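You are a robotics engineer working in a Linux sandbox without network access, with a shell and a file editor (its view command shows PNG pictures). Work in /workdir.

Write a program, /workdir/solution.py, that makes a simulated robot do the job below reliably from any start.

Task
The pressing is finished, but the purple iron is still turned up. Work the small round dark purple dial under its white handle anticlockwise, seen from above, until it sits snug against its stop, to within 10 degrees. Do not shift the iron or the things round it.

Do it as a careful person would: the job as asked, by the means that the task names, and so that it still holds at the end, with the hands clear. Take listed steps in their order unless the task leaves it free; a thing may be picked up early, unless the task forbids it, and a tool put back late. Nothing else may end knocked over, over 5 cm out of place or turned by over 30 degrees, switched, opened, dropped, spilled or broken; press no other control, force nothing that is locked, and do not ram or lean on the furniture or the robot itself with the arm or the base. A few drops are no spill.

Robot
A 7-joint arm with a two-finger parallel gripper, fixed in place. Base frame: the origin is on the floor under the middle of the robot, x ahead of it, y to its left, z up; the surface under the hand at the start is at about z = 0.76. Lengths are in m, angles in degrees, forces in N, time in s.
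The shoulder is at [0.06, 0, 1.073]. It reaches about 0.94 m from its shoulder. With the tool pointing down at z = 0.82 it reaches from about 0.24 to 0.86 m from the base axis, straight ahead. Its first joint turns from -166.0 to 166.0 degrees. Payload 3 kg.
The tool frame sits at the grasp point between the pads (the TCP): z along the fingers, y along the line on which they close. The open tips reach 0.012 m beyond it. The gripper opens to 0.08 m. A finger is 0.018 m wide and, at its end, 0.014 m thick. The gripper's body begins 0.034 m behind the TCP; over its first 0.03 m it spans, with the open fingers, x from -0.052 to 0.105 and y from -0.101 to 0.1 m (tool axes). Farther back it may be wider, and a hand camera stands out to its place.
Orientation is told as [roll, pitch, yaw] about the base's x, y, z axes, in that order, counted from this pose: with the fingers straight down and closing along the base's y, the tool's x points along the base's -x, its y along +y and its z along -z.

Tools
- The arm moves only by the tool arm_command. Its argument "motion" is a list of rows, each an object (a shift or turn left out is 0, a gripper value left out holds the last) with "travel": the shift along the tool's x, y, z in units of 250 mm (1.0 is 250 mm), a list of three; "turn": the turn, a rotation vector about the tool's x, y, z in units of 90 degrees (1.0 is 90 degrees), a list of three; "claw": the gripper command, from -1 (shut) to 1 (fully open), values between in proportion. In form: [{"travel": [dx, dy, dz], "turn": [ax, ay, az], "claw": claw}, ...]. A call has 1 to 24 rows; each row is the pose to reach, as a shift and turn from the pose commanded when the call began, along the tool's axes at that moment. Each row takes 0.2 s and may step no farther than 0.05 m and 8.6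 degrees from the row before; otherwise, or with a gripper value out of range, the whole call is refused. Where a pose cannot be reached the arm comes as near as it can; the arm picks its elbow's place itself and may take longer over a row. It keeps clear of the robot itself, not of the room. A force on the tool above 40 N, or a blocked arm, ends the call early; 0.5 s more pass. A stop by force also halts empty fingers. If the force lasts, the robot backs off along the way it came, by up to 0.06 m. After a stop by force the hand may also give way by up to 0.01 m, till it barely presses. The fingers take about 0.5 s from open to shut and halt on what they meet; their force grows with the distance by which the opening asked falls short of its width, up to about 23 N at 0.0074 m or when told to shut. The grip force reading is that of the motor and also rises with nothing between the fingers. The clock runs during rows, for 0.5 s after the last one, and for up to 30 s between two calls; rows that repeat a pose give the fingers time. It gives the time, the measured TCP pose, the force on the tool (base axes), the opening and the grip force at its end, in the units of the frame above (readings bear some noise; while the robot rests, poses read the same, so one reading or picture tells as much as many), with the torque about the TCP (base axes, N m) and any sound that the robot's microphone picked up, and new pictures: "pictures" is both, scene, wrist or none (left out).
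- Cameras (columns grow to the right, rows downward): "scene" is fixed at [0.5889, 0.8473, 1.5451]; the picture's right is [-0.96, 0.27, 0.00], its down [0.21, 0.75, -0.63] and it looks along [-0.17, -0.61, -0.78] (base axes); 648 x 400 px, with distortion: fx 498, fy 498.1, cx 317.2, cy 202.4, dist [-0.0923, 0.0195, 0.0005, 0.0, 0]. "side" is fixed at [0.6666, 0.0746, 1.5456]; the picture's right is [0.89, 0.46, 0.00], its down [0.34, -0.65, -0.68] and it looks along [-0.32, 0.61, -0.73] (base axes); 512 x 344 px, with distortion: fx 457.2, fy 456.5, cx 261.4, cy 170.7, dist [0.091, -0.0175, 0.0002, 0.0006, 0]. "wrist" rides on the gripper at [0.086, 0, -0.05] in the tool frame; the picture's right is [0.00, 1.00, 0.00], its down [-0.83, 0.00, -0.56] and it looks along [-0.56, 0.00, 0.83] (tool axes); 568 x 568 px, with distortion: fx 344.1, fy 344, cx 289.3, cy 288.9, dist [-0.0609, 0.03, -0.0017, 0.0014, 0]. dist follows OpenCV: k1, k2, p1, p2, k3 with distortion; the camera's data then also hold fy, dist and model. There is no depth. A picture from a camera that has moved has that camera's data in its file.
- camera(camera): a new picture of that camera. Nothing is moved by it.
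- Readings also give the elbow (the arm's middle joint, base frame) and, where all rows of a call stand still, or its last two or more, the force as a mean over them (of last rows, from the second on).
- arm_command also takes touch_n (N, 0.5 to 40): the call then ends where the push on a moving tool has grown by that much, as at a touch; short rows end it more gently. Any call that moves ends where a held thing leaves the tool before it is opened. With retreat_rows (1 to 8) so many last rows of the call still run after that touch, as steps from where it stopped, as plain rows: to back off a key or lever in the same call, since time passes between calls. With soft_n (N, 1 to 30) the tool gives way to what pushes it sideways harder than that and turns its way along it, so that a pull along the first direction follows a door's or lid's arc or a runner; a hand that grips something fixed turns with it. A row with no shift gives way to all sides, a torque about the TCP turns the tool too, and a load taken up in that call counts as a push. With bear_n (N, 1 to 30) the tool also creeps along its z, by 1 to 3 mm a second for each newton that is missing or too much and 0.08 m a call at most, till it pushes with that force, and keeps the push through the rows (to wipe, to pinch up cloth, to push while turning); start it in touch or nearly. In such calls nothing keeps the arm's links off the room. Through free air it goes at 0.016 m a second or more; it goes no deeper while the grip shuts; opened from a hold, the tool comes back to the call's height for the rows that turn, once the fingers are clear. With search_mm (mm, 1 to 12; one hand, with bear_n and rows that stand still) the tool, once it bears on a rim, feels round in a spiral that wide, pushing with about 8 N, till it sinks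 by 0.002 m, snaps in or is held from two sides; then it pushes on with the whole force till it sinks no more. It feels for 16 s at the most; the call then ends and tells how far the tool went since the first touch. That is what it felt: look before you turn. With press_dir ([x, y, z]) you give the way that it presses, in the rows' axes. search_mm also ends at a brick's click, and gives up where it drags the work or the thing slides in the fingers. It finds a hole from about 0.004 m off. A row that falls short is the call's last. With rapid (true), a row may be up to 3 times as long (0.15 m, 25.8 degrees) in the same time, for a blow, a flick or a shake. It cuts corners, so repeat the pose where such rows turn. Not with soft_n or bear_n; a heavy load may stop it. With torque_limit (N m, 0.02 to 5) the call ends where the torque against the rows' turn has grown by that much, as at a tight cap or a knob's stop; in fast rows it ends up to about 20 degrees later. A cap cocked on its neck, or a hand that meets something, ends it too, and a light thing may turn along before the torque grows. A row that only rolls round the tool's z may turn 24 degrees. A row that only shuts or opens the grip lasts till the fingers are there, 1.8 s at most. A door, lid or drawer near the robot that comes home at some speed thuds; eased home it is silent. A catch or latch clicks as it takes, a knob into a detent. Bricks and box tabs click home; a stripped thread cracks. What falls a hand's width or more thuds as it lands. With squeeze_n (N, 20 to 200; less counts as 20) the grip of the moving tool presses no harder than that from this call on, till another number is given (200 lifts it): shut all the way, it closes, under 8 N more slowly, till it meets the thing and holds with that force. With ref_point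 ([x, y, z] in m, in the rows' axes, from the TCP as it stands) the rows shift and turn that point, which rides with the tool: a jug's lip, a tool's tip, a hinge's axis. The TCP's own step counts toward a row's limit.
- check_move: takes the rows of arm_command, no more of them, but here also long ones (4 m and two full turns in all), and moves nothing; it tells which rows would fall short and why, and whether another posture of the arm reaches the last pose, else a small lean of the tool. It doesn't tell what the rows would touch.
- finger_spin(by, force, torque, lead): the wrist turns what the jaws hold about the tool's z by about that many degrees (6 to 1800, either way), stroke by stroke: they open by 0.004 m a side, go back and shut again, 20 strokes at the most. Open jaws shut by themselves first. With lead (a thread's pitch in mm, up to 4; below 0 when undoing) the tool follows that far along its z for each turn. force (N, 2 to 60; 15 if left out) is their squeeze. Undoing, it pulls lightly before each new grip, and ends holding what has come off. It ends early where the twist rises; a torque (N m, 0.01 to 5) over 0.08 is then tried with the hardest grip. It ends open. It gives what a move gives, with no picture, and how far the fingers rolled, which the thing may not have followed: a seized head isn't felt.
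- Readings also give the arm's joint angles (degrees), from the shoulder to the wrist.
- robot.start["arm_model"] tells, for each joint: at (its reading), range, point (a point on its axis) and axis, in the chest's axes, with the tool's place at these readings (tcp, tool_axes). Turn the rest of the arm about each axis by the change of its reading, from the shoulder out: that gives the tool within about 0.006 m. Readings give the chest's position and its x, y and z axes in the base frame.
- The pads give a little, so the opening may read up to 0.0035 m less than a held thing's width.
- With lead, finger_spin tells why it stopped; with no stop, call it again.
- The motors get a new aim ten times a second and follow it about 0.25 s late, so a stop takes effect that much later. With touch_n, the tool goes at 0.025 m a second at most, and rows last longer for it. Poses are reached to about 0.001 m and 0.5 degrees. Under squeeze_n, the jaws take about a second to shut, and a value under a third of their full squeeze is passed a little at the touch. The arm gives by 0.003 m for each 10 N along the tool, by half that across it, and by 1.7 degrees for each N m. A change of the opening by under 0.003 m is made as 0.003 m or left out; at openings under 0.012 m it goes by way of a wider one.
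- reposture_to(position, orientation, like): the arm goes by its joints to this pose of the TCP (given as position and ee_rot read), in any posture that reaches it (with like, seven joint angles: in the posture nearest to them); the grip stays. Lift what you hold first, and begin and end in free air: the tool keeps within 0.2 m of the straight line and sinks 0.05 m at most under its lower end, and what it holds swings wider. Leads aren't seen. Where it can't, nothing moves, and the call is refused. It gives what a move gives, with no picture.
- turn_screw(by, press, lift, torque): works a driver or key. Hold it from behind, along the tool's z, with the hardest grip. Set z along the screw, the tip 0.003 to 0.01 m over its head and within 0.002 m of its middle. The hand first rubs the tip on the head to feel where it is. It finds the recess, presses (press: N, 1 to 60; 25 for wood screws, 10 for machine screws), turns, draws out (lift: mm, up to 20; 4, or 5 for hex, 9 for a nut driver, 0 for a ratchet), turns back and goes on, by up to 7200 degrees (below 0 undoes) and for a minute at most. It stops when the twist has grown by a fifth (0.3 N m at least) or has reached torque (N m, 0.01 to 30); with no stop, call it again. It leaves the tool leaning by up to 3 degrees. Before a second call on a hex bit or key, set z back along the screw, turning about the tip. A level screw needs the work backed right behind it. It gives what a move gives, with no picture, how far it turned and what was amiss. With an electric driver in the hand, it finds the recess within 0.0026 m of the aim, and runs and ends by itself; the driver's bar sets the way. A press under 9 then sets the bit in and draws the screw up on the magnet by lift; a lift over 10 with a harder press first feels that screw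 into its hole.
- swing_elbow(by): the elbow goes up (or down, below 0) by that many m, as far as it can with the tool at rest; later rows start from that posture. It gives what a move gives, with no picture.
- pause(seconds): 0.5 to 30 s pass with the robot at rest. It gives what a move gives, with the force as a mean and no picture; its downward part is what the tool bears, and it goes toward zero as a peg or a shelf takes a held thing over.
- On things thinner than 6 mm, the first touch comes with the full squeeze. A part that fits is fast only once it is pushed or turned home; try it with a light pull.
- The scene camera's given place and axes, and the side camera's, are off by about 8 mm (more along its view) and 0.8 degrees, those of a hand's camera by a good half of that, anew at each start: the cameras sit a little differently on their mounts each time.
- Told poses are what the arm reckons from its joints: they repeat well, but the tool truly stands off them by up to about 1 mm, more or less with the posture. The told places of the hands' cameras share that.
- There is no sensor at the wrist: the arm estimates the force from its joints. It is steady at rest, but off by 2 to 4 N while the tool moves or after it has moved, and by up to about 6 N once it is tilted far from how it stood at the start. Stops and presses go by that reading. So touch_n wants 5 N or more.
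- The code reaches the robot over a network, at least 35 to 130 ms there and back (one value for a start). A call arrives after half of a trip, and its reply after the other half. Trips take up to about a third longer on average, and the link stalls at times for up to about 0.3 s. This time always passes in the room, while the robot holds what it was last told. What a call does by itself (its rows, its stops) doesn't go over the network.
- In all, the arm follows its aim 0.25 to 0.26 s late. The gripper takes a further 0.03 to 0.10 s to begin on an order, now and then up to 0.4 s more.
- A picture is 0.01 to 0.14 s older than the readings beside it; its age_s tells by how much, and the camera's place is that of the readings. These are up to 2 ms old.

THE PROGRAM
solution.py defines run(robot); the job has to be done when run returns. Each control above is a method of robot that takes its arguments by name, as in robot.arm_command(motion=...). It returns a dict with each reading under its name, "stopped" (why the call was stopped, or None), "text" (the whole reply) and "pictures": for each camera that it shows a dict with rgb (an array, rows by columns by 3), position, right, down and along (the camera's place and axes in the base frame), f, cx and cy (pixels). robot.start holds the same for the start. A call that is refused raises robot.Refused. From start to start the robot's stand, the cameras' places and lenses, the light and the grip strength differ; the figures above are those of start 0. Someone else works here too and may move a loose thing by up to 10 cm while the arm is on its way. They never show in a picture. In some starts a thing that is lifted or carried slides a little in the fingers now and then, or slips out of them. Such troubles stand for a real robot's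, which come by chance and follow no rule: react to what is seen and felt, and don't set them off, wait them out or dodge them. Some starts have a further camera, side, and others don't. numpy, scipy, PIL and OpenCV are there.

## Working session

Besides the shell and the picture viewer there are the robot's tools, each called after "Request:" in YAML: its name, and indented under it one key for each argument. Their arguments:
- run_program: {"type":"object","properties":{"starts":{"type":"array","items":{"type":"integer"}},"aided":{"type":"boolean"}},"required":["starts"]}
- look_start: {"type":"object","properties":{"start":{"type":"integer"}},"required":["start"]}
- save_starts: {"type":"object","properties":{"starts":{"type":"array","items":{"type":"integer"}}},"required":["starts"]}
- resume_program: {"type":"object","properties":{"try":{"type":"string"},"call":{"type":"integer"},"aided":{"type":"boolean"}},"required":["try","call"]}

Start 0 reads:
time: 0.0
position: [0.3705, 0.3961, 1.1112]
ee_rot: [0.1, 0.0, -0.1]
contact_force: [0.0, 0.0, 0.0]
ft_torque: [0.0, 0.0, 0.0]
finger_gap: 0.0801
grip_force: 0.1
joint angles: [51.7, -9.3, 0.2, 123.1, 0.0, 66.0, 51.9]
elbow: [0.0791, 0.0239, 1.398]
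chest position: [-0.0001, 0.0002, 1.073]
chest axes: [[1.0, 0.0, 0.0], [0.0, 1.0, 0.0], [0.0, 0.0, 1.0]]
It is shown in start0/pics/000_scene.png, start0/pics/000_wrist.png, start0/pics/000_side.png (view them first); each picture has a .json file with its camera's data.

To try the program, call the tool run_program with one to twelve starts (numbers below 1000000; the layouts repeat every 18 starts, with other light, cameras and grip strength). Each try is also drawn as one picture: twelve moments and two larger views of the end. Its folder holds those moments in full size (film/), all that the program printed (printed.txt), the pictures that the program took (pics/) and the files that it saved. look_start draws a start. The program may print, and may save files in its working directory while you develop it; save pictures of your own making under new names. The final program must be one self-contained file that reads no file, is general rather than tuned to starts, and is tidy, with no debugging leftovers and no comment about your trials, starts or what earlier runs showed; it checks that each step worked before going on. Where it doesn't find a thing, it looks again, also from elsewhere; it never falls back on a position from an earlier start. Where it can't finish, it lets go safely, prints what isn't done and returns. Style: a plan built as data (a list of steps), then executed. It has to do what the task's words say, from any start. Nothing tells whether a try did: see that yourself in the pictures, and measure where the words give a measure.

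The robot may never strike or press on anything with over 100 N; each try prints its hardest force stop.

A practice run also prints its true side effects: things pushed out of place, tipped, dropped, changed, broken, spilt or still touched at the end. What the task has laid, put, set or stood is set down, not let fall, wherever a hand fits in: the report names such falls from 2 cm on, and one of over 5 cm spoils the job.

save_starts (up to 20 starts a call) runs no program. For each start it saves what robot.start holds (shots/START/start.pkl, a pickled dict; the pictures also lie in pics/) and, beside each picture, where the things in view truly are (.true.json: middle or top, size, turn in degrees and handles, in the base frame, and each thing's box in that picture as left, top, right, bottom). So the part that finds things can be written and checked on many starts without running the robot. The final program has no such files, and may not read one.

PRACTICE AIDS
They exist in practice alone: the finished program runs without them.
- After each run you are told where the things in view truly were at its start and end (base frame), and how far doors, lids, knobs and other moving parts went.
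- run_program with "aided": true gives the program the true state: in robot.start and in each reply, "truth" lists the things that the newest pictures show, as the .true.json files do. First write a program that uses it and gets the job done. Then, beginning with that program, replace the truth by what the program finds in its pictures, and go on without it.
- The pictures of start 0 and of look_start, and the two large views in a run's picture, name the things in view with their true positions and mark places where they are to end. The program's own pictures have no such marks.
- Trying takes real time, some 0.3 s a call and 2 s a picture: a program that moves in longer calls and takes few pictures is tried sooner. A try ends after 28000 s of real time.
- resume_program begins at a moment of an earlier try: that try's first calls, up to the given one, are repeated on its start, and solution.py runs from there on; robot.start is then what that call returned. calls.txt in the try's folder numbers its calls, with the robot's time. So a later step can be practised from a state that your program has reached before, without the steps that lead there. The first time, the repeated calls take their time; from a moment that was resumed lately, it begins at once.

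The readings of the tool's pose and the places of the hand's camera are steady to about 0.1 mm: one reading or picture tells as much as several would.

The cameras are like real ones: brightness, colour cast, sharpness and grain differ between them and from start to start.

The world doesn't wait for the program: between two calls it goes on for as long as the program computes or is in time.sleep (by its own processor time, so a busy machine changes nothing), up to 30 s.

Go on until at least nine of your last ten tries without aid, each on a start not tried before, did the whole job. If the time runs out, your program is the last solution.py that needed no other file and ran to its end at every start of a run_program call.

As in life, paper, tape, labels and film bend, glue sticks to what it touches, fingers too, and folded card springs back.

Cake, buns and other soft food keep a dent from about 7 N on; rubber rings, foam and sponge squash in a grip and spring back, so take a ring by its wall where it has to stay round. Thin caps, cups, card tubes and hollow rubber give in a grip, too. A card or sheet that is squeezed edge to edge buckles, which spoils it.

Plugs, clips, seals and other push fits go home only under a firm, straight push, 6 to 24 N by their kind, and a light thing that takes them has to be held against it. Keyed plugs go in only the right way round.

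```bash
cd /workdir; ls -laR . | head -50; cat start0/pics/*.json
```

```text
.:
total 16
drwxr-xr-x  4 agent agent 4096 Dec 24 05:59 .
drwxr-xr-x 22 root  root  4096 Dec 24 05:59 ..
drwxr-xr-x  2 agent agent 4096 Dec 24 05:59 pics
drwxr-xr-x  3 agent agent 4096 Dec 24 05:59 start0

./pics:
total 8
drwxr-xr-x 2 agent agent 4096 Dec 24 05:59 .
drwxr-xr-x 4 agent agent 4096 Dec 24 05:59 ..

./start0:
total 12
drwxr-xr-x 3 agent agent 4096 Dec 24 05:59 .
drwxr-xr-x 4 agent agent 4096 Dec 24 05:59 ..
drwxr-xr-x 2 agent agent 4096 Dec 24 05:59 pics

./start0/pics:
total 1176
drwxr-xr-x 2 agent agent   4096 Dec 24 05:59 .
drwxr-xr-x 3 agent agent   4096 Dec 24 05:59 ..
-rw-r--r-- 1 agent agent    272 Jan  1  1970 000_scene.json
-rw-r--r-- 1 agent agent 428073 Jan  1  1970 000_scene.png
-rw-r--r-- 1 agent agent    273 Jan  1  1970 000_side.json
-rw-r--r-- 1 agent agent 284842 Jan  1  1970 000_side.png
-rw-r--r-- 1 agent agent    273 Jan  1  1970 000_wrist.json
-rw-r--r-- 1 agent agent 464337 Jan  1  1970 000_wrist.png
{"position": [0.5889, 0.8473, 1.5451], "right": [-0.963, 0.2697, 0.0], "down": [0.2095, 0.7481, -0.6296], "along": [-0.1698, -0.6063, -0.7769], "f": 498.0, "cx": 317.2, "cy": 202.4, "fy": 498.1, "dist": [-0.0923, 0.0195, 0.0005, 0.0, 0], "model": "radial", "age_s": 0.021}{"position": [0.6666, 0.0746, 1.5456], "right": [0.8857, 0.4642, 0.0], "down": [0.3388, -0.6465, -0.6836], "along": [-0.3173, 0.6055, -0.7299], "f": 457.2, "cx": 261.4, "cy": 170.7, "fy": 456.5, "dist": [0.091, -0.0175, 0.0002, 0.0006, 0], "model": "radial", "age_s": 0.02}{"position": [0.2846, 0.3956, 1.1617], "right": [0.0001, 1.0, -0.0003], "down": [0.8262, 0.0001, 0.5634], "along": [0.5634, -0.0003, -0.8262], "f": 344.1, "cx": 289.3, "cy": 288.9, "fy": 344.0, "dist": [-0.0609, 0.03, -0.0017, 0.0014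, 0], "model": "radial", "age_s": 0.048}
```

View /workdir/start0/pics/000_scene.png

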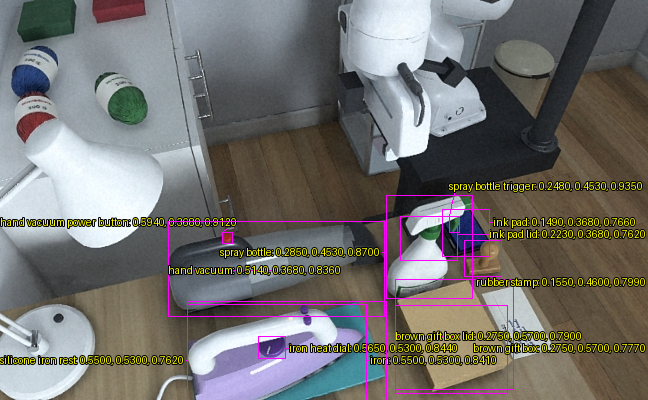

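View /workdir/start0/pics/000_wrist.png

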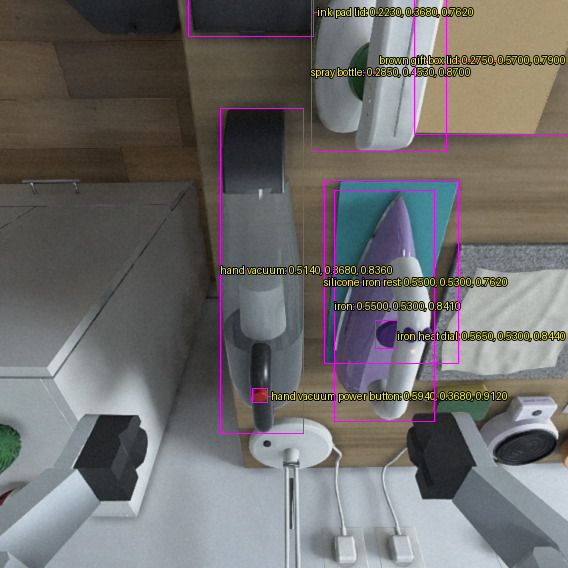

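View /workdir/start0/pics/000_side.png

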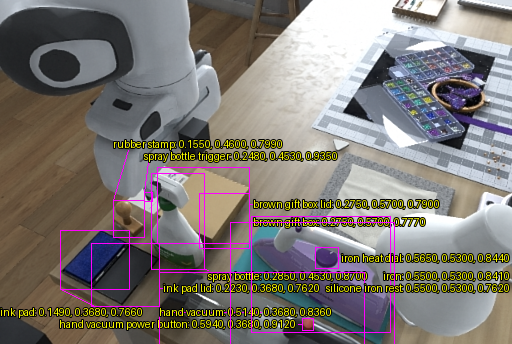

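Request:
save_starts:
  starts: [0,1,2,3,4,5,6,7,8,9,10,11,12,13,14,15,16,17]

```text
shots/0: start.pkl, pics/000_scene.true.json, pics/000_wrist.true.json, pics/000_side.true.json
shots/1: start.pkl, pics/000_scene.true.json, pics/000_wrist.true.json, pics/000_side.true.json
shots/2: start.pkl, pics/000_scene.true.json, pics/000_wrist.true.json, pics/000_side.true.json
shots/3: start.pkl, pics/000_scene.true.json, pics/000_wrist.true.json, pics/000_side.true.json
shots/4: start.pkl, pics/000_scene.true.json, pics/000_wrist.true.json, pics/000_side.true.json
shots/5: start.pkl, pics/000_scene.true.json, pics/000_wrist.true.json, pics/000_side.true.json
shots/6: start.pkl, pics/000_scene.true.json, pics/000_wrist.true.json, pics/000_side.true.json
shots/7: start.pkl, pics/000_scene.true.json, pics/000_wrist.true.json, pics/000_side.true.json
shots/8: start.pkl, pics/000_scene.true.json, pics/000_wrist.true.json, pics/000_side.true.json
shots/9: start.pkl, pics/000_scene.true.json, pics/000_wrist.true.json, pics/000_side.true.json
shots/10: start.pkl, pics/000_scene.true.json, pics/000_wrist.true.json, pics/000_side.true.json
shots/11: start.pkl, pics/000_scene.true.json, pics/000_wrist.true.json, pics/000_side.true.json
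shots/12: start.pkl, pics/000_scene.true.json, pics/000_wrist.true.json, pics/000_side.true.json
shots/13: start.pkl, pics/000_scene.true.json, pics/000_wrist.true.json, pics/000_side.true.json
shots/14: start.pkl, pics/000_scene.true.json, pics/000_wrist.true.json, pics/000_side.true.json
shots/15: start.pkl, pics/000_scene.true.json, pics/000_wrist.true.json, pics/000_side.true.json
shots/16: start.pkl, pics/000_scene.true.json, pics/000_wrist.true.json, pics/000_side.true.json
shots/17: start.pkl, pics/000_scene.true.json, pics/000_wrist.true.json, pics/000_side.true.json
```

```bash
cd /workdir; ls -R shots/0; cat shots/0/pics/000_wrist.true.json; echo; python3 -c "
import pickle
d=pickle.load(open('shots/0/start.pkl','rb'))
for k,v in d.items():
    if k=='pictures':
        for c,p in v.items(): print(c,{a:(b if a!='rgb' else b.shape) for a,b in p.items()})
    else: print(k,v)
"; nproc; python3 -V; pip list 2>/dev/null
```

```text
shots/0:
pics
start.pkl

shots/0/pics:
000_scene.json
000_scene.png
000_scene.true.json
000_side.json
000_side.png
000_side.true.json
000_wrist.json
000_wrist.png
000_wrist.true.json
{"time_s": 0.0, "things": [{"name": "iron heat dial", "centre": [0.565, 0.53, 0.844], "handles": [[0.565, 0.53, 0.845]], "moves": "turns", "axis": [0.0, 0.0, -1.0], "pivot": [0.565, 0.53, 0.839], "now": 120.0, "shut_open": [0.0, 270.0], "box": [375, 320, 397, 348]}, {"name": "spray bottle trigger", "centre": [0.248, 0.453, 0.935], "handles": [[0.241, 0.453, 0.93]], "moves": "turns", "axis": [0.0, -1.0, 0.0], "pivot": [0.252, 0.453, 0.958], "now": -0.0, "shut_open": [0.0, 20.0]}, {"name": "spray bottle", "centre": [0.285, 0.453, 0.87], "size": [0.111, 0.058, 0.22], "yaw": 0.0, "tilt": 0, "foot_top_z": [0.76, 0.98], "box": [311, -6, 446, 151]}, {"name": "hand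 vacuum power button", "centre": [0.594, 0.368, 0.912], "handles": [[0.594, 0.368, 0.914]], "moves": "slides", "axis": [0.02, 0.0, -1.0], "now": -0.0, "shut_open": [0.0, 0.002], "box": [252, 388, 267, 402]}, {"name": "hand vacuum", "centre": [0.514, 0.368, 0.836], "size": [0.381, 0.104, 0.154], "yaw": 0.0, "tilt": 1, "foot_top_z": [0.756, 0.916], "handles": [[0.637, 0.368, 0.898]], "box": [220, 108, 303, 433]}, {"name": "brown gift box lid", "centre": [0.275, 0.57, 0.79], "size": [0.154, 0.134, 0.014], "yaw": -90.0, "tilt": 0, "foot_top_z": [0.783, 0.797], "box": [414, -9, 587, 134]}, {"name": "ink pad lid", "centre": [0.223, 0.368, 0.762], "handles": [[0.261, 0.368, 0.766]], "moves": "turns", "axis": [0.0, 1.0, 0.0], "pivot": [0.186, 0.368, 0.768], "now": 180.0, "shut_open": [0.0, 180.0], "box": [188, -6, 313, 36]}, {"name": "rubber stamp", "centre": [0.155, 0.46, 0.799], "size": [0.062, 0.032, 0.078], "yaw": -10.0, "tilt": 0, "foot_top_z": [0.76, 0.838], "handles": [[0.155, 0.46, 0.821]]}, {"name": "brown gift box", "centre": [0.275, 0.57, 0.777], "size": [0.15, 0.13, 0.035], "yaw": -90.0, "tilt": 0, "foot_top_z": [0.76, 0.795]}, {"name": "iron", "centre": [0.55, 0.53, 0.841], "size": [0.28, 0.115, 0.151], "yaw": 0.0, "tilt": 0, "foot_top_z": [0.765, 0.916], "handles": [[0.56, 0.53, 0.894]], "box": [334, 190, 434, 421]}, {"name": "ink pad", "centre": [0.149, 0.368, 0.766], "size": [0.11, 0.072, 0.012], "yaw": -90.0, "tilt": 0, "foot_top_z": [0.76, 0.772]}, {"name": "silicone iron rest", "centre": [0.55, 0.53, 0.762], "size": [0.14, 0.3, 0.005], "yaw": -90.0, "tilt": 0, "foot_top_z": [0.76, 0.765], "box": [324, 180, 458, 363]}]}
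stopped None
text time: 0.0
position: [0.3705, 0.3961, 1.1112]
ee_rot: [0.1, 0.0, -0.1]
contact_force: [0.0, 0.0, 0.0]
ft_torque: [0.0, 0.0, 0.0]
finger_gap: 0.0801
grip_force: 0.1
joint angles: [51.7, -9.3, 0.2, 123.1, 0.0, 66.0, 51.9]
elbow: [0.0791, 0.0239, 1.398]
chest position: [-0.0001, 0.0002, 1.073]
chest axes: [[1.0, 0.0, 0.0], [0.0, 1.0, 0.0], [0.0, 0.0, 1.0]]
time 0.0
position [0.3705, 0.3961, 1.1112]
ee_rot [0.1, 0.0, -0.1]
contact_force [0.0, 0.0, 0.0]
ft_torque [0.0, 0.0, 0.0]
finger_gap 0.0801
grip_force 0.1
joint angles [51.7, -9.3, 0.2, 123.1, 0.0, 66.0, 51.9]
elbow [0.0791, 0.0239, 1.398]
chest position [-0.0001, 0.0002, 1.073]
chest axes [[1.0, 0.0, 0.0], [0.0, 1.0, 0.0], [0.0, 0.0, 1.0]]
scene {'position': array([0.5889, 0.8473, 1.5451]), 'right': array([-0.963 ,  0.2697,  0.    ]), 'down': array([ 0.2095,  0.7481, -0.6296]), 'along': array([-0.1698, -0.6063, -0.7769]), 'f': 498.0, 'cx': 317.2, 'cy': 202.4, 'fy': 498.1, 'dist': array([-0.0923,  0.0195,  0.0005,  0.    ,  0.    ]), 'model': 'radial', 'age_s': 0.021, 'rgb': (400, 648, 3)}
wrist {'position': array([0.2846, 0.3956, 1.1617]), 'right': array([ 1.e-04,  1.e+00, -3.e-04]), 'down': array([8.262e-01, 1.000e-04, 5.634e-01]), 'along': array([ 5.634e-01, -3.000e-04, -8.262e-01]), 'f': 344.1, 'cx': 289.3, 'cy': 288.9, 'fy': 344.0, 'dist': array([-0.0609,  0.03  , -0.0017,  0.0014,  0.    ]), 'model': 'radial', 'age_s': 0.048, 'rgb': (568, 568, 3)}
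side {'position': array([0.6666, 0.0746, 1.5456]), 'right': array([0.8857, 0.4642, 0.    ]), 'down': array([ 0.3388, -0.6465, -0.6836]), 'along': array([-0.3173,  0.6055, -0.7299]), 'f': 457.2, 'cx': 261.4, 'cy': 170.7, 'fy': 456.5, 'dist': array([ 0.091 , -0.0175,  0.0002,  0.0006,  0.    ]), 'model': 'radial', 'age_s': 0.02, 'rgb': (344, 512, 3)}
arm_model {'at': [51.65, -9.26, 0.24, 123.15, 0.05, 66.03, 51.93], 'range': [[-164.0, 164.0], [-99.0, 99.0], [-164.0, 164.0], [6.0, 174.0], [-164.0, 164.0], [-33.0, 179.0], [-209.0, 119.0]], 'point': [[0.06, 0.0, 0.0], [0.06, 0.0, 0.0], [0.0284, -0.0399, 0.3119], [0.0787, 0.0242, 0.3252], [0.316, 0.3267, 0.2451], [0.316, 0.3267, 0.2451], [0.3705, 0.396, 0.1382]], 'axis': [[0.0, 0.0, 1.0], [-0.7843, 0.6204, 0.0], [-0.0999, -0.1262, 0.987], [-0.7868, 0.6172, -0.0007], [0.5645, 0.7193, -0.4049], [-0.7866, 0.6174, 0.0001], [0.0008, 0.0012, -1.0]], 'slides': [False, False, False, False, False, False, False], 'tcp': [0.3706, 0.3962, 0.0382], 'tool_axes': [[-1.0, 0.001, -0.0008], [0.001, 1.0, 0.0012], [0.0008, 0.0012, -1.0]]}
2
Python 3.13.15
```

```bash
cd /workdir; python3 -c "
import pickle,json,glob,numpy as np
for s in range(18):
    d=pickle.load(open(f'shots/{s}/start.pkl','rb'))
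    print('==',s,d['position'],d['ee_rot'],list(d['pictures']),d['joint angles'], d['chest position'])
    seen={}
    for f in sorted(glob.glob(f'shots/{s}/pics/*.true.json')):
        for t in json.load(open(f))['things']:
            seen.setdefault(t['name'],t)
            if t['name']=='iron heat dial': print('   ',f.split('_')[-1],t.get('box'),end='')
    print()
    for n,t in seen.items():
        if n.startswith('iron'): print('   ',{k:v for k,v in t.items() if k!='box'})
    print('   ',[n for n in seen])
"
python3 -c "
import cv2,scipy,numpy,PIL;print(cv2.__version__,scipy.__version__,numpy.__version__)"; python3 -c "import torch"; python3 -c "import matplotlib"; python3 -c "import sklearn"; python3 -c "import mujoco"; which gcc
```

```text
== 0 [0.3705, 0.3961, 1.1112] [0.1, 0.0, -0.1] ['scene', 'wrist', 'side'] [51.7, -9.3, 0.2, 123.1, 0.0, 66.0, 51.9] [-0.0001, 0.0002, 1.073]
    scene.true.json [258, 336, 285, 358]    side.true.json [315, 247, 338, 268]    wrist.true.json [375, 320, 397, 348]
    {'name': 'iron heat dial', 'centre': [0.565, 0.53, 0.844], 'handles': [[0.565, 0.53, 0.845]], 'moves': 'turns', 'axis': [0.0, 0.0, -1.0], 'pivot': [0.565, 0.53, 0.839], 'now': 120.0, 'shut_open': [0.0, 270.0]}
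    {'name': 'iron', 'centre': [0.55, 0.53, 0.841], 'size': [0.28, 0.115, 0.151], 'yaw': 0.0, 'tilt': 0, 'foot_top_z': [0.765, 0.916], 'handles': [[0.56, 0.53, 0.894]]}
    ['iron heat dial', 'spray bottle trigger', 'spray bottle', 'hand vacuum power button', 'hand vacuum', 'brown gift box lid', 'ink pad lid', 'rubber stamp', 'brown gift box', 'iron', 'ink pad', 'silicone iron rest']
== 1 [0.2576, 0.4619, 1.1505] [0.0, -0.1, -0.1] ['scene', 'wrist', 'side'] [65.6, -10.5, 1.2, 118.6, 0.2, 71.8, 66.8] [-0.0001, -0.0001, 1.073]
    scene.true.json [239, 339, 269, 366]    side.true.json [181, 264, 205, 282]    wrist.true.json [319, 405, 326, 421]
    {'name': 'iron heat dial', 'centre': [0.665, 0.53, 0.844], 'handles': [[0.665, 0.53, 0.845]], 'moves': 'turns', 'axis': [0.0, 0.0, -1.0], 'pivot': [0.665, 0.53, 0.839], 'now': 120.0, 'shut_open': [0.0, 270.0]}
    ['iron heat dial', 'spray bottle trigger', 'spray bottle', 'rubber stamp', 'brown gift box lid', 'ink pad', 'ink pad lid', 'order card', 'brown gift box']
== 2 [0.4053, 0.2514, 1.1039] [0.0, 0.0, 0.0] ['scene', 'wrist', 'side'] [35.5, -22.4, 0.5, 137.2, 0.2, 65.2, 35.9] [0.0001, -0.0, 1.073]
    scene.true.json [242, 315, 271, 339]    side.true.json [338, 272, 363, 290]    wrist.true.json [457, 336, 492, 364]
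    {'name': 'iron heat dial', 'centre': [0.615, 0.48, 0.844], 'handles': [[0.615, 0.48, 0.845]], 'moves': 'turns', 'axis': [0.0, 0.0, -1.0], 'pivot': [0.615, 0.48, 0.839], 'now': 120.0, 'shut_open': [0.0, 270.0]}
    {'name': 'iron', 'centre': [0.6, 0.48, 0.841], 'size': [0.28, 0.115, 0.151], 'yaw': 0.0, 'tilt': 0, 'foot_top_z': [0.765, 0.916], 'handles': [[0.61, 0.48, 0.894]]}
    ['iron heat dial', 'spray bottle trigger', 'hand vacuum power button', 'spray bottle', 'hand vacuum', 'ink pad lid', 'ink pad', 'rubber stamp', 'brown gift box lid', 'brown gift box', 'iron']
== 3 [0.2558, 0.2973, 1.1924] [-0.1, 0.0, -0.1] ['scene', 'wrist', 'side'] [67.8, -37.4, -8.4, 135.4, -5.1, 81.7, 61.9] [-0.0, -0.0002, 1.0729]
    scene.true.json [273, 334, 300, 357]    side.true.json [138, 266, 164, 286]    wrist.true.json [419, 344, 440, 365]
    {'name': 'iron heat dial', 'centre': [0.565, 0.53, 0.844], 'handles': [[0.565, 0.53, 0.845]], 'moves': 'turns', 'axis': [0.0, 0.0, -1.0], 'pivot': [0.565, 0.53, 0.839], 'now': 120.0, 'shut_open': [0.0, 270.0]}
    ['iron heat dial', 'spray bottle trigger', 'spray bottle', 'ink pad lid', 'hand vacuum power button', 'ink pad', 'rubber stamp']
== 4 [0.2904, 0.4044, 1.1873] [0.0, -0.1, -0.1] ['scene', 'wrist', 'side'] [58.2, -17.3, 1.9, 120.1, 0.5, 77.2, 60.0] [-0.0001, -0.0, 1.0731]
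    scene.true.json [410, 284, 435, 304]    side.true.json [143, 253, 165, 270]    wrist.true.json [348, 373, 360, 392]
    {'name': 'iron heat dial', 'centre': [0.665, 0.53, 0.844], 'handles': [[0.665, 0.53, 0.845]], 'moves': 'turns', 'axis': [0.0, 0.0, -1.0], 'pivot': [0.665, 0.53, 0.839], 'now': 120.0, 'shut_open': [0.0, 270.0]}
    ['iron heat dial', 'spray bottle trigger', 'spray bottle', 'rubber stamp', 'ink pad', 'ink pad lid', 'brown gift box lid']
== 5 [0.3328, 0.2623, 1.1493] [0.0, 0.0, 0.0] ['scene', 'wrist', 'side'] [42.7, -32.7, 1.0, 138.8, 0.6, 73.9, 43.4] [0.0002, -0.0002, 1.0729]
    scene.true.json [232, 332, 261, 357]    side.true.json [345, 256, 369, 274]    wrist.true.json [423, 347, 449, 369]
    {'name': 'iron heat dial', 'centre': [0.615, 0.48, 0.844], 'handles': [[0.615, 0.48, 0.845]], 'moves': 'turns', 'axis': [0.0, 0.0, -1.0], 'pivot': [0.615, 0.48, 0.839], 'now': 120.0, 'shut_open': [0.0, 270.0]}
    ['iron heat dial', 'spray bottle trigger', 'spray bottle', 'hand vacuum power button', 'ink pad lid', 'ink pad', 'rubber stamp', 'hand vacuum', 'brown gift box lid']
== 6 [0.4002, 0.3468, 1.1255] [0.0, 0.0, 0.0] ['scene', 'wrist', 'side'] [44.1, -12.7, 1.4, 124.7, 0.3, 68.1, 45.3] [0.0001, 0.0001, 1.0731]
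    scene.true.json [234, 279, 260, 300]    side.true.json [319, 262, 345, 284]    wrist.true.json [421, 291, 451, 321]
    {'name': 'iron heat dial', 'centre': [0.565, 0.53, 0.844], 'handles': [[0.565, 0.53, 0.845]], 'moves': 'turns', 'axis': [0.0, 0.0, -1.0], 'pivot': [0.565, 0.53, 0.839], 'now': 120.0, 'shut_open': [0.0, 270.0]}
    {'name': 'iron', 'centre': [0.55, 0.53, 0.841], 'size': [0.28, 0.115, 0.151], 'yaw': 0.0, 'tilt': 0, 'foot_top_z': [0.765, 0.916], 'handles': [[0.56, 0.53, 0.894]]}
    ['iron heat dial', 'spray bottle trigger', 'hand vacuum power button', 'spray bottle', 'hand vacuum', 'ink pad lid', 'iron', 'brown gift box lid', 'rubber stamp', 'silicone iron rest', 'brown gift box', 'ink pad']
== 7 [0.5058, 0.1428, 1.1372] [0.0, 0.0, 0.0] ['scene', 'wrist', 'side'] [16.7, -16.2, 1.0, 126.4, 0.3, 69.7, 17.5] [-0.0002, 0.0, 1.0727]
    scene.true.json [423, 281, 446, 301]    side.true.json [226, 295, 249, 314]    wrist.true.json [566, 283, 584, 309]
    {'name': 'iron heat dial', 'centre': [0.665, 0.53, 0.844], 'handles': [[0.665, 0.53, 0.845]], 'moves': 'turns', 'axis': [0.0, 0.0, -1.0], 'pivot': [0.665, 0.53, 0.839], 'now': 120.0, 'shut_open': [0.0, 270.0]}
    ['iron heat dial', 'hand vacuum power button', 'spray bottle trigger', 'hand vacuum', 'spray bottle']
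== 8 [0.0668, 0.4669, 1.2] [0.0, 0.0, 0.0] ['scene', 'wrist', 'side'] [62.9, -18.7, 22.6, 118.0, 7.2, 79.4, 83.0] [0.0001, -0.0, 1.073]
    scene.true.json [257, 350, 279, 373]    side.true.json [98, 260, 123, 280]    wrist.true.json None
    {'name': 'iron heat dial', 'centre': [0.615, 0.48, 0.844], 'handles': [[0.615, 0.48, 0.845]], 'moves': 'turns', 'axis': [0.0, 0.0, -1.0], 'pivot': [0.615, 0.48, 0.839], 'now': 120.0, 'shut_open': [0.0, 270.0]}
    ['iron heat dial', 'spray bottle trigger', 'rubber stamp']
== 9 [0.2261, 0.4321, 1.1019] [0.0, 0.0, -0.1] ['scene', 'wrist', 'side'] [68.5, -15.9, 0.4, 131.3, 0.2, 64.6, 69.0] [0.0002, 0.0, 1.0731]
    scene.true.json [404, 294, 429, 316]    side.true.json [192, 252, 216, 271]    wrist.true.json [338, 444, 348, 461]
    {'name': 'iron heat dial', 'centre': [0.665, 0.53, 0.844], 'handles': [[0.665, 0.53, 0.845]], 'moves': 'turns', 'axis': [0.0, 0.0, -1.0], 'pivot': [0.665, 0.53, 0.839], 'now': 120.0, 'shut_open': [0.0, 270.0]}
    ['iron heat dial', 'spray bottle trigger', 'spray bottle', 'rubber stamp', 'ink pad', 'ink pad lid', 'brown gift box lid', 'order card', 'brown gift box']
== 10 [0.1256, 0.5246, 1.1307] [0.0, 0.0, 0.0] ['scene', 'wrist', 'side'] [75.5, -5.4, 7.1, 116.0, 0.7, 69.5, 82.3] [0.0001, 0.0, 1.073]
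    scene.true.json [418, 285, 442, 305]    side.true.json [140, 289, 167, 314]    wrist.true.json [269, 448, 275, 462]
    {'name': 'iron heat dial', 'centre': [0.615, 0.48, 0.844], 'handles': [[0.615, 0.48, 0.845]], 'moves': 'turns', 'axis': [0.0, 0.0, -1.0], 'pivot': [0.615, 0.48, 0.839], 'now': 120.0, 'shut_open': [0.0, 270.0]}
    ['iron heat dial', 'spray bottle trigger', 'rubber stamp', 'order card', 'spray bottle', 'brown gift box lid', 'brown gift box', 'ink pad', 'ink pad lid']
== 11 [0.3316, 0.2496, 1.176] [0.0, 0.0, 0.0] ['scene', 'wrist', 'side'] [39.5, -34.7, 2.4, 136.3, 1.4, 78.4, 41.2] [-0.0001, 0.0001, 1.073]
    scene.true.json [414, 302, 437, 318]    side.true.json [191, 302, 215, 318]    wrist.true.json [447, 359, 472, 379]
    {'name': 'iron heat dial', 'centre': [0.665, 0.53, 0.844], 'handles': [[0.665, 0.53, 0.845]], 'moves': 'turns', 'axis': [0.0, 0.0, -1.0], 'pivot': [0.665, 0.53, 0.839], 'now': 120.0, 'shut_open': [0.0, 270.0]}
    ['iron heat dial', 'spray bottle trigger', 'spray bottle', 'ink pad lid', 'ink pad', 'rubber stamp']
== 12 [0.3994, 0.3087, 1.118] [0.0, 0.0, 0.0] ['scene', 'wrist', 'side'] [41.0, -17.3, 1.2, 130.3, 0.4, 67.0, 42.0] [-0.0002, 0.0001, 1.073]
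    scene.true.json [269, 281, 288, 298]    side.true.json [319, 235, 343, 256]    wrist.true.json [402, 330, 428, 358]
    {'name': 'iron heat dial', 'centre': [0.615, 0.48, 0.844], 'handles': [[0.615, 0.48, 0.845]], 'moves': 'turns', 'axis': [0.0, 0.0, -1.0], 'pivot': [0.615, 0.48, 0.839], 'now': 120.0, 'shut_open': [0.0, 270.0]}
    {'name': 'iron', 'centre': [0.6, 0.48, 0.841], 'size': [0.28, 0.115, 0.151], 'yaw': 0.0, 'tilt': 0, 'foot_top_z': [0.765, 0.916], 'handles': [[0.61, 0.48, 0.894]]}
    ['iron heat dial', 'spray bottle trigger', 'spray bottle', 'hand vacuum power button', 'hand vacuum', 'ink pad lid', 'brown gift box lid', 'rubber stamp', 'ink pad', 'brown gift box', 'iron', 'silicone iron rest']
== 13 [0.4402, 0.2586, 1.1364] [0.0, 0.0, -0.1] ['scene', 'wrist', 'side'] [33.0, -17.6, 1.2, 127.9, 0.3, 69.7, 34.0] [0.0001, 0.0, 1.0731]
    scene.true.json [214, 294, 239, 314]    side.true.json [339, 254, 362, 274]    wrist.true.json [464, 322, 495, 348]
    {'name': 'iron heat dial', 'centre': [0.665, 0.53, 0.844], 'handles': [[0.665, 0.53, 0.845]], 'moves': 'turns', 'axis': [0.0, 0.0, -1.0], 'pivot': [0.665, 0.53, 0.839], 'now': 120.0, 'shut_open': [0.0, 270.0]}
    ['iron heat dial', 'spray bottle trigger', 'hand vacuum power button', 'spray bottle', 'hand vacuum', 'ink pad lid', 'ink pad', 'rubber stamp']
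== 14 [0.373, 0.0936, 1.1669] [-0.1, 0.0, 0.0] ['scene', 'wrist', 'side'] [14.3, -42.7, 1.8, 143.0, 1.2, 79.8, 15.4] [0.0002, 0.0, 1.073]
    scene.true.json [414, 272, 436, 291]    side.true.json [229, 283, 246, 297]    wrist.true.json [535, 319, 566, 342]
    {'name': 'iron heat dial', 'centre': [0.615, 0.48, 0.844], 'handles': [[0.615, 0.48, 0.845]], 'moves': 'turns', 'axis': [0.0, 0.0, -1.0], 'pivot': [0.615, 0.48, 0.839], 'now': 120.0, 'shut_open': [0.0, 270.0]}
    ['iron heat dial', 'spray bottle trigger', 'hand vacuum power button']
== 15 [0.4698, 0.0862, 1.12] [0.0, 0.0, 0.0] ['scene', 'wrist', 'side'] [37.3, -26.7, -22.4, 136.4, -10.5, 68.9, 20.9] [-0.0, 0.0, 1.073]
    scene.true.json [235, 276, 252, 290]    side.true.json [339, 221, 361, 238]    wrist.true.json None
    {'name': 'iron heat dial', 'centre': [0.615, 0.48, 0.844], 'handles': [[0.615, 0.48, 0.845]], 'moves': 'turns', 'axis': [0.0, 0.0, -1.0], 'pivot': [0.615, 0.48, 0.839], 'now': 120.0, 'shut_open': [0.0, 270.0]}
    ['iron heat dial', 'hand vacuum power button', 'spray bottle trigger', 'hand vacuum', 'ball of yarn', 'spray bottle']
== 16 [0.4097, 0.2604, 1.1128] [0.0, 0.0, 0.0] ['scene', 'wrist', 'side'] [34.3, -21.2, 2.1, 134.7, 0.9, 66.5, 35.9] [-0.0001, 0.0, 1.0729]
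    scene.true.json [391, 301, 417, 322]    side.true.json [246, 300, 272, 324]    wrist.true.json [454, 328, 490, 356]
    {'name': 'iron heat dial', 'centre': [0.615, 0.48, 0.844], 'handles': [[0.615, 0.48, 0.845]], 'moves': 'turns', 'axis': [0.0, 0.0, -1.0], 'pivot': [0.615, 0.48, 0.839], 'now': 120.0, 'shut_open': [0.0, 270.0]}
    {'name': 'iron', 'centre': [0.6, 0.48, 0.841], 'size': [0.28, 0.115, 0.151], 'yaw': 0.0, 'tilt': 0, 'foot_top_z': [0.765, 0.916], 'handles': [[0.61, 0.48, 0.894]]}
    ['iron heat dial', 'spray bottle trigger', 'hand vacuum power button', 'spray bottle', 'hand vacuum', 'ink pad lid', 'ink pad', 'rubber stamp', 'brown gift box lid', 'iron', 'brown gift box']
== 17 [0.4193, -0.0548, 1.1096] [0.0, 0.0, 0.0] ['scene', 'wrist', 'side'] [-7.3, -34.7, -1.2, 146.1, -0.7, 68.6, -8.0] [0.0001, -0.0, 1.0727]
    scene.true.json [279, 341, 307, 365]    side.true.json [356, 179, 374, 194]    wrist.true.json None
    {'name': 'iron heat dial', 'centre': [0.615, 0.48, 0.844], 'handles': [[0.615, 0.48, 0.845]], 'moves': 'turns', 'axis': [0.0, 0.0, -1.0], 'pivot': [0.615, 0.48, 0.839], 'now': 120.0, 'shut_open': [0.0, 270.0]}
    ['iron heat dial', 'ball of yarn']
4.12.0 1.16.1 2.3.5Traceback (most recent call last):
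  File "<string>", line 1, in <module>
    import torch
ModuleNotFoundError: No module named 'torch'
Traceback (most recent call last):
  File "<string>", line 1, in <module>
    import matplotlib
ModuleNotFoundError: No module named 'matplotlib'
Traceback (most recent call last):
  File "<string>", line 1, in <module>
    import sklearn
ModuleNotFoundError: No module named 'sklearn'
which: no gcc in (/usr/local/sbin:/usr/local/bin:/usr/sbin:/usr/bin:/sbin:/bin)
```

```bash
cd /workdir; mkdir -p viz; python3 -c "
import cv2,numpy as np
for k in range(3):
    ims=[cv2.imread(f'shots/{s}/pics/000_wrist.png') for s in range(6*k,6*k+6)]
    print([i.shape for i in ims])
    ims=[cv2.resize(i,(568,568)) for i in ims]
    cv2.imwrite(f'viz/w{k}.png',np.vstack([np.hstack(ims[:3]),np.hstack(ims[3:])]))
    ims=[cv2.imread(f'shots/{s}/pics/000_scene.png') for s in range(6*k,6*k+6)]
    print([i.shape for i in ims])
    ims=[cv2.resize(i,(648,400)) for i in ims]
    cv2.imwrite(f'viz/s{k}.png',np.vstack([np.hstack(ims[:3]),np.hstack(ims[3:])]))
"
```

```text
[(568, 568, 3), (568, 568, 3), (568, 568, 3), (568, 568, 3), (568, 568, 3), (568, 568, 3)]
[(400, 648, 3), (400, 648, 3), (400, 648, 3), (400, 648, 3), (400, 648, 3), (400, 648, 3)]
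[(568, 568, 3), (568, 568, 3), (568, 568, 3), (568, 568, 3), (568, 568, 3), (568, 568, 3)]
[(400, 648, 3), (400, 648, 3), (400, 648, 3), (400, 648, 3), (400, 648, 3), (400, 648, 3)]
[(568, 568, 3), (568, 568, 3), (568, 568, 3), (568, 568, 3), (568, 568, 3), (568, 568, 3)]
[(400, 648, 3), (400, 648, 3), (400, 648, 3), (400, 648, 3), (400, 648, 3), (400, 648, 3)]
```

View /workdir/viz/w0.png

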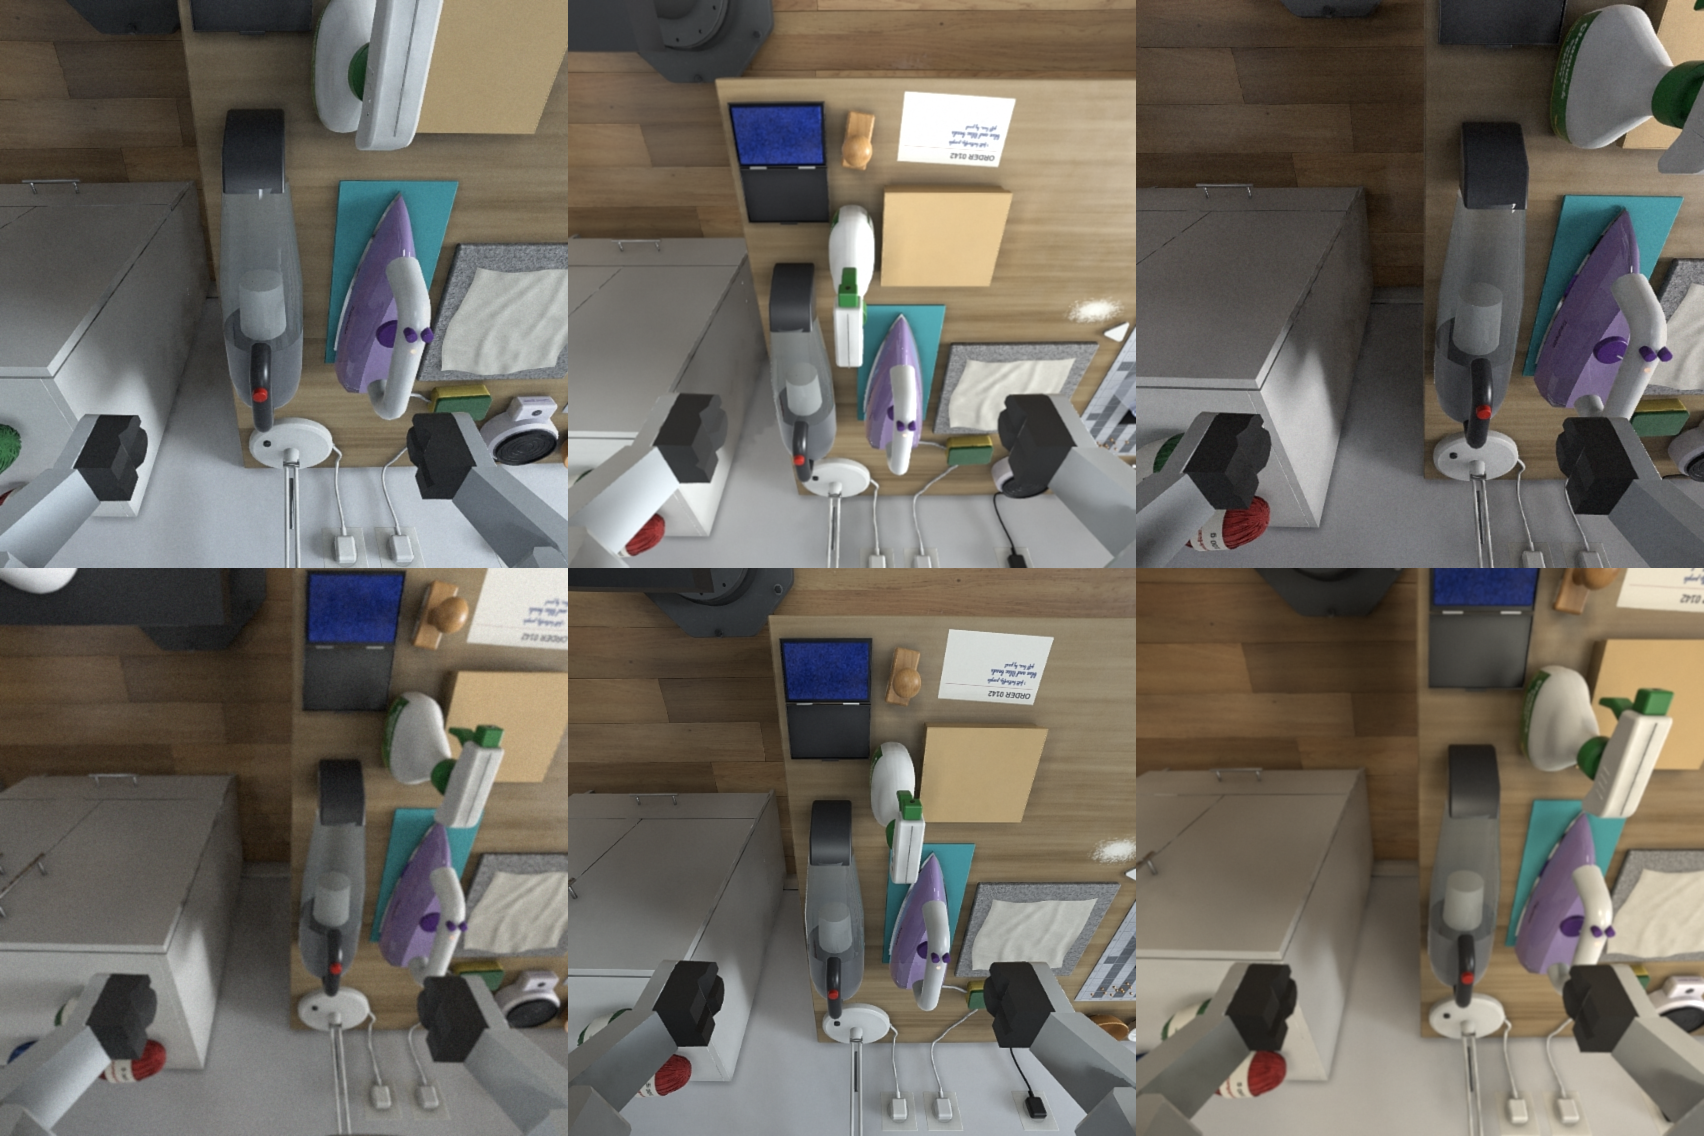

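View /workdir/viz/s0.png

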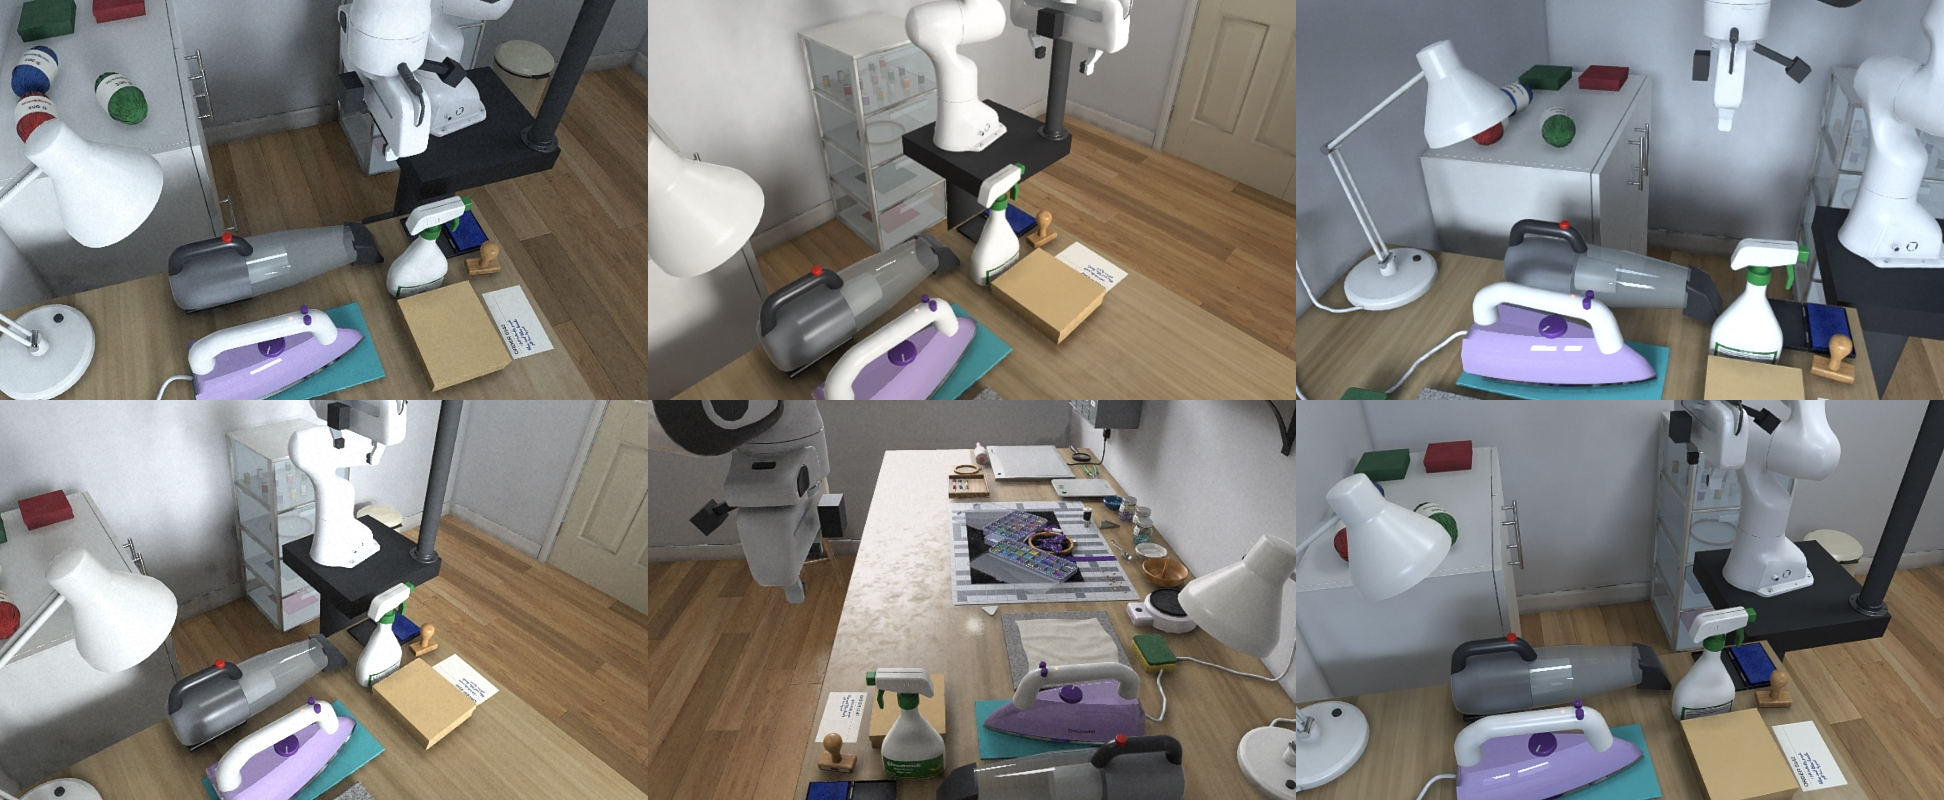

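```bash
cd /workdir; python3 -c "
import cv2,numpy as np,json
tiles=[]
for s in range(18):
    for c in ['scene']:
        t=[t for t in json.load(open(f'shots/{s}/pics/000_{c}.true.json'))['things'] if t['name']=='iron heat dial'][0]
        b=t['box'];cx=(b[0]+b[2])//2;cy=(b[1]+b[3])//2
        im=cv2.imread(f'shots/{s}/pics/000_{c}.png');im=cv2.copyMakeBorder(im,100,100,100,100,0)
        tiles.append(cv2.resize(im[cy+100-50:cy+100+50,cx+100-50:cx+100+50],(300,300),interpolation=cv2.INTER_CUBIC))
cv2.imwrite('viz/d.png',np.vstack([np.hstack(tiles[i:i+6]) for i in range(0,18,6)]))
"
```

```text
(no output)
```

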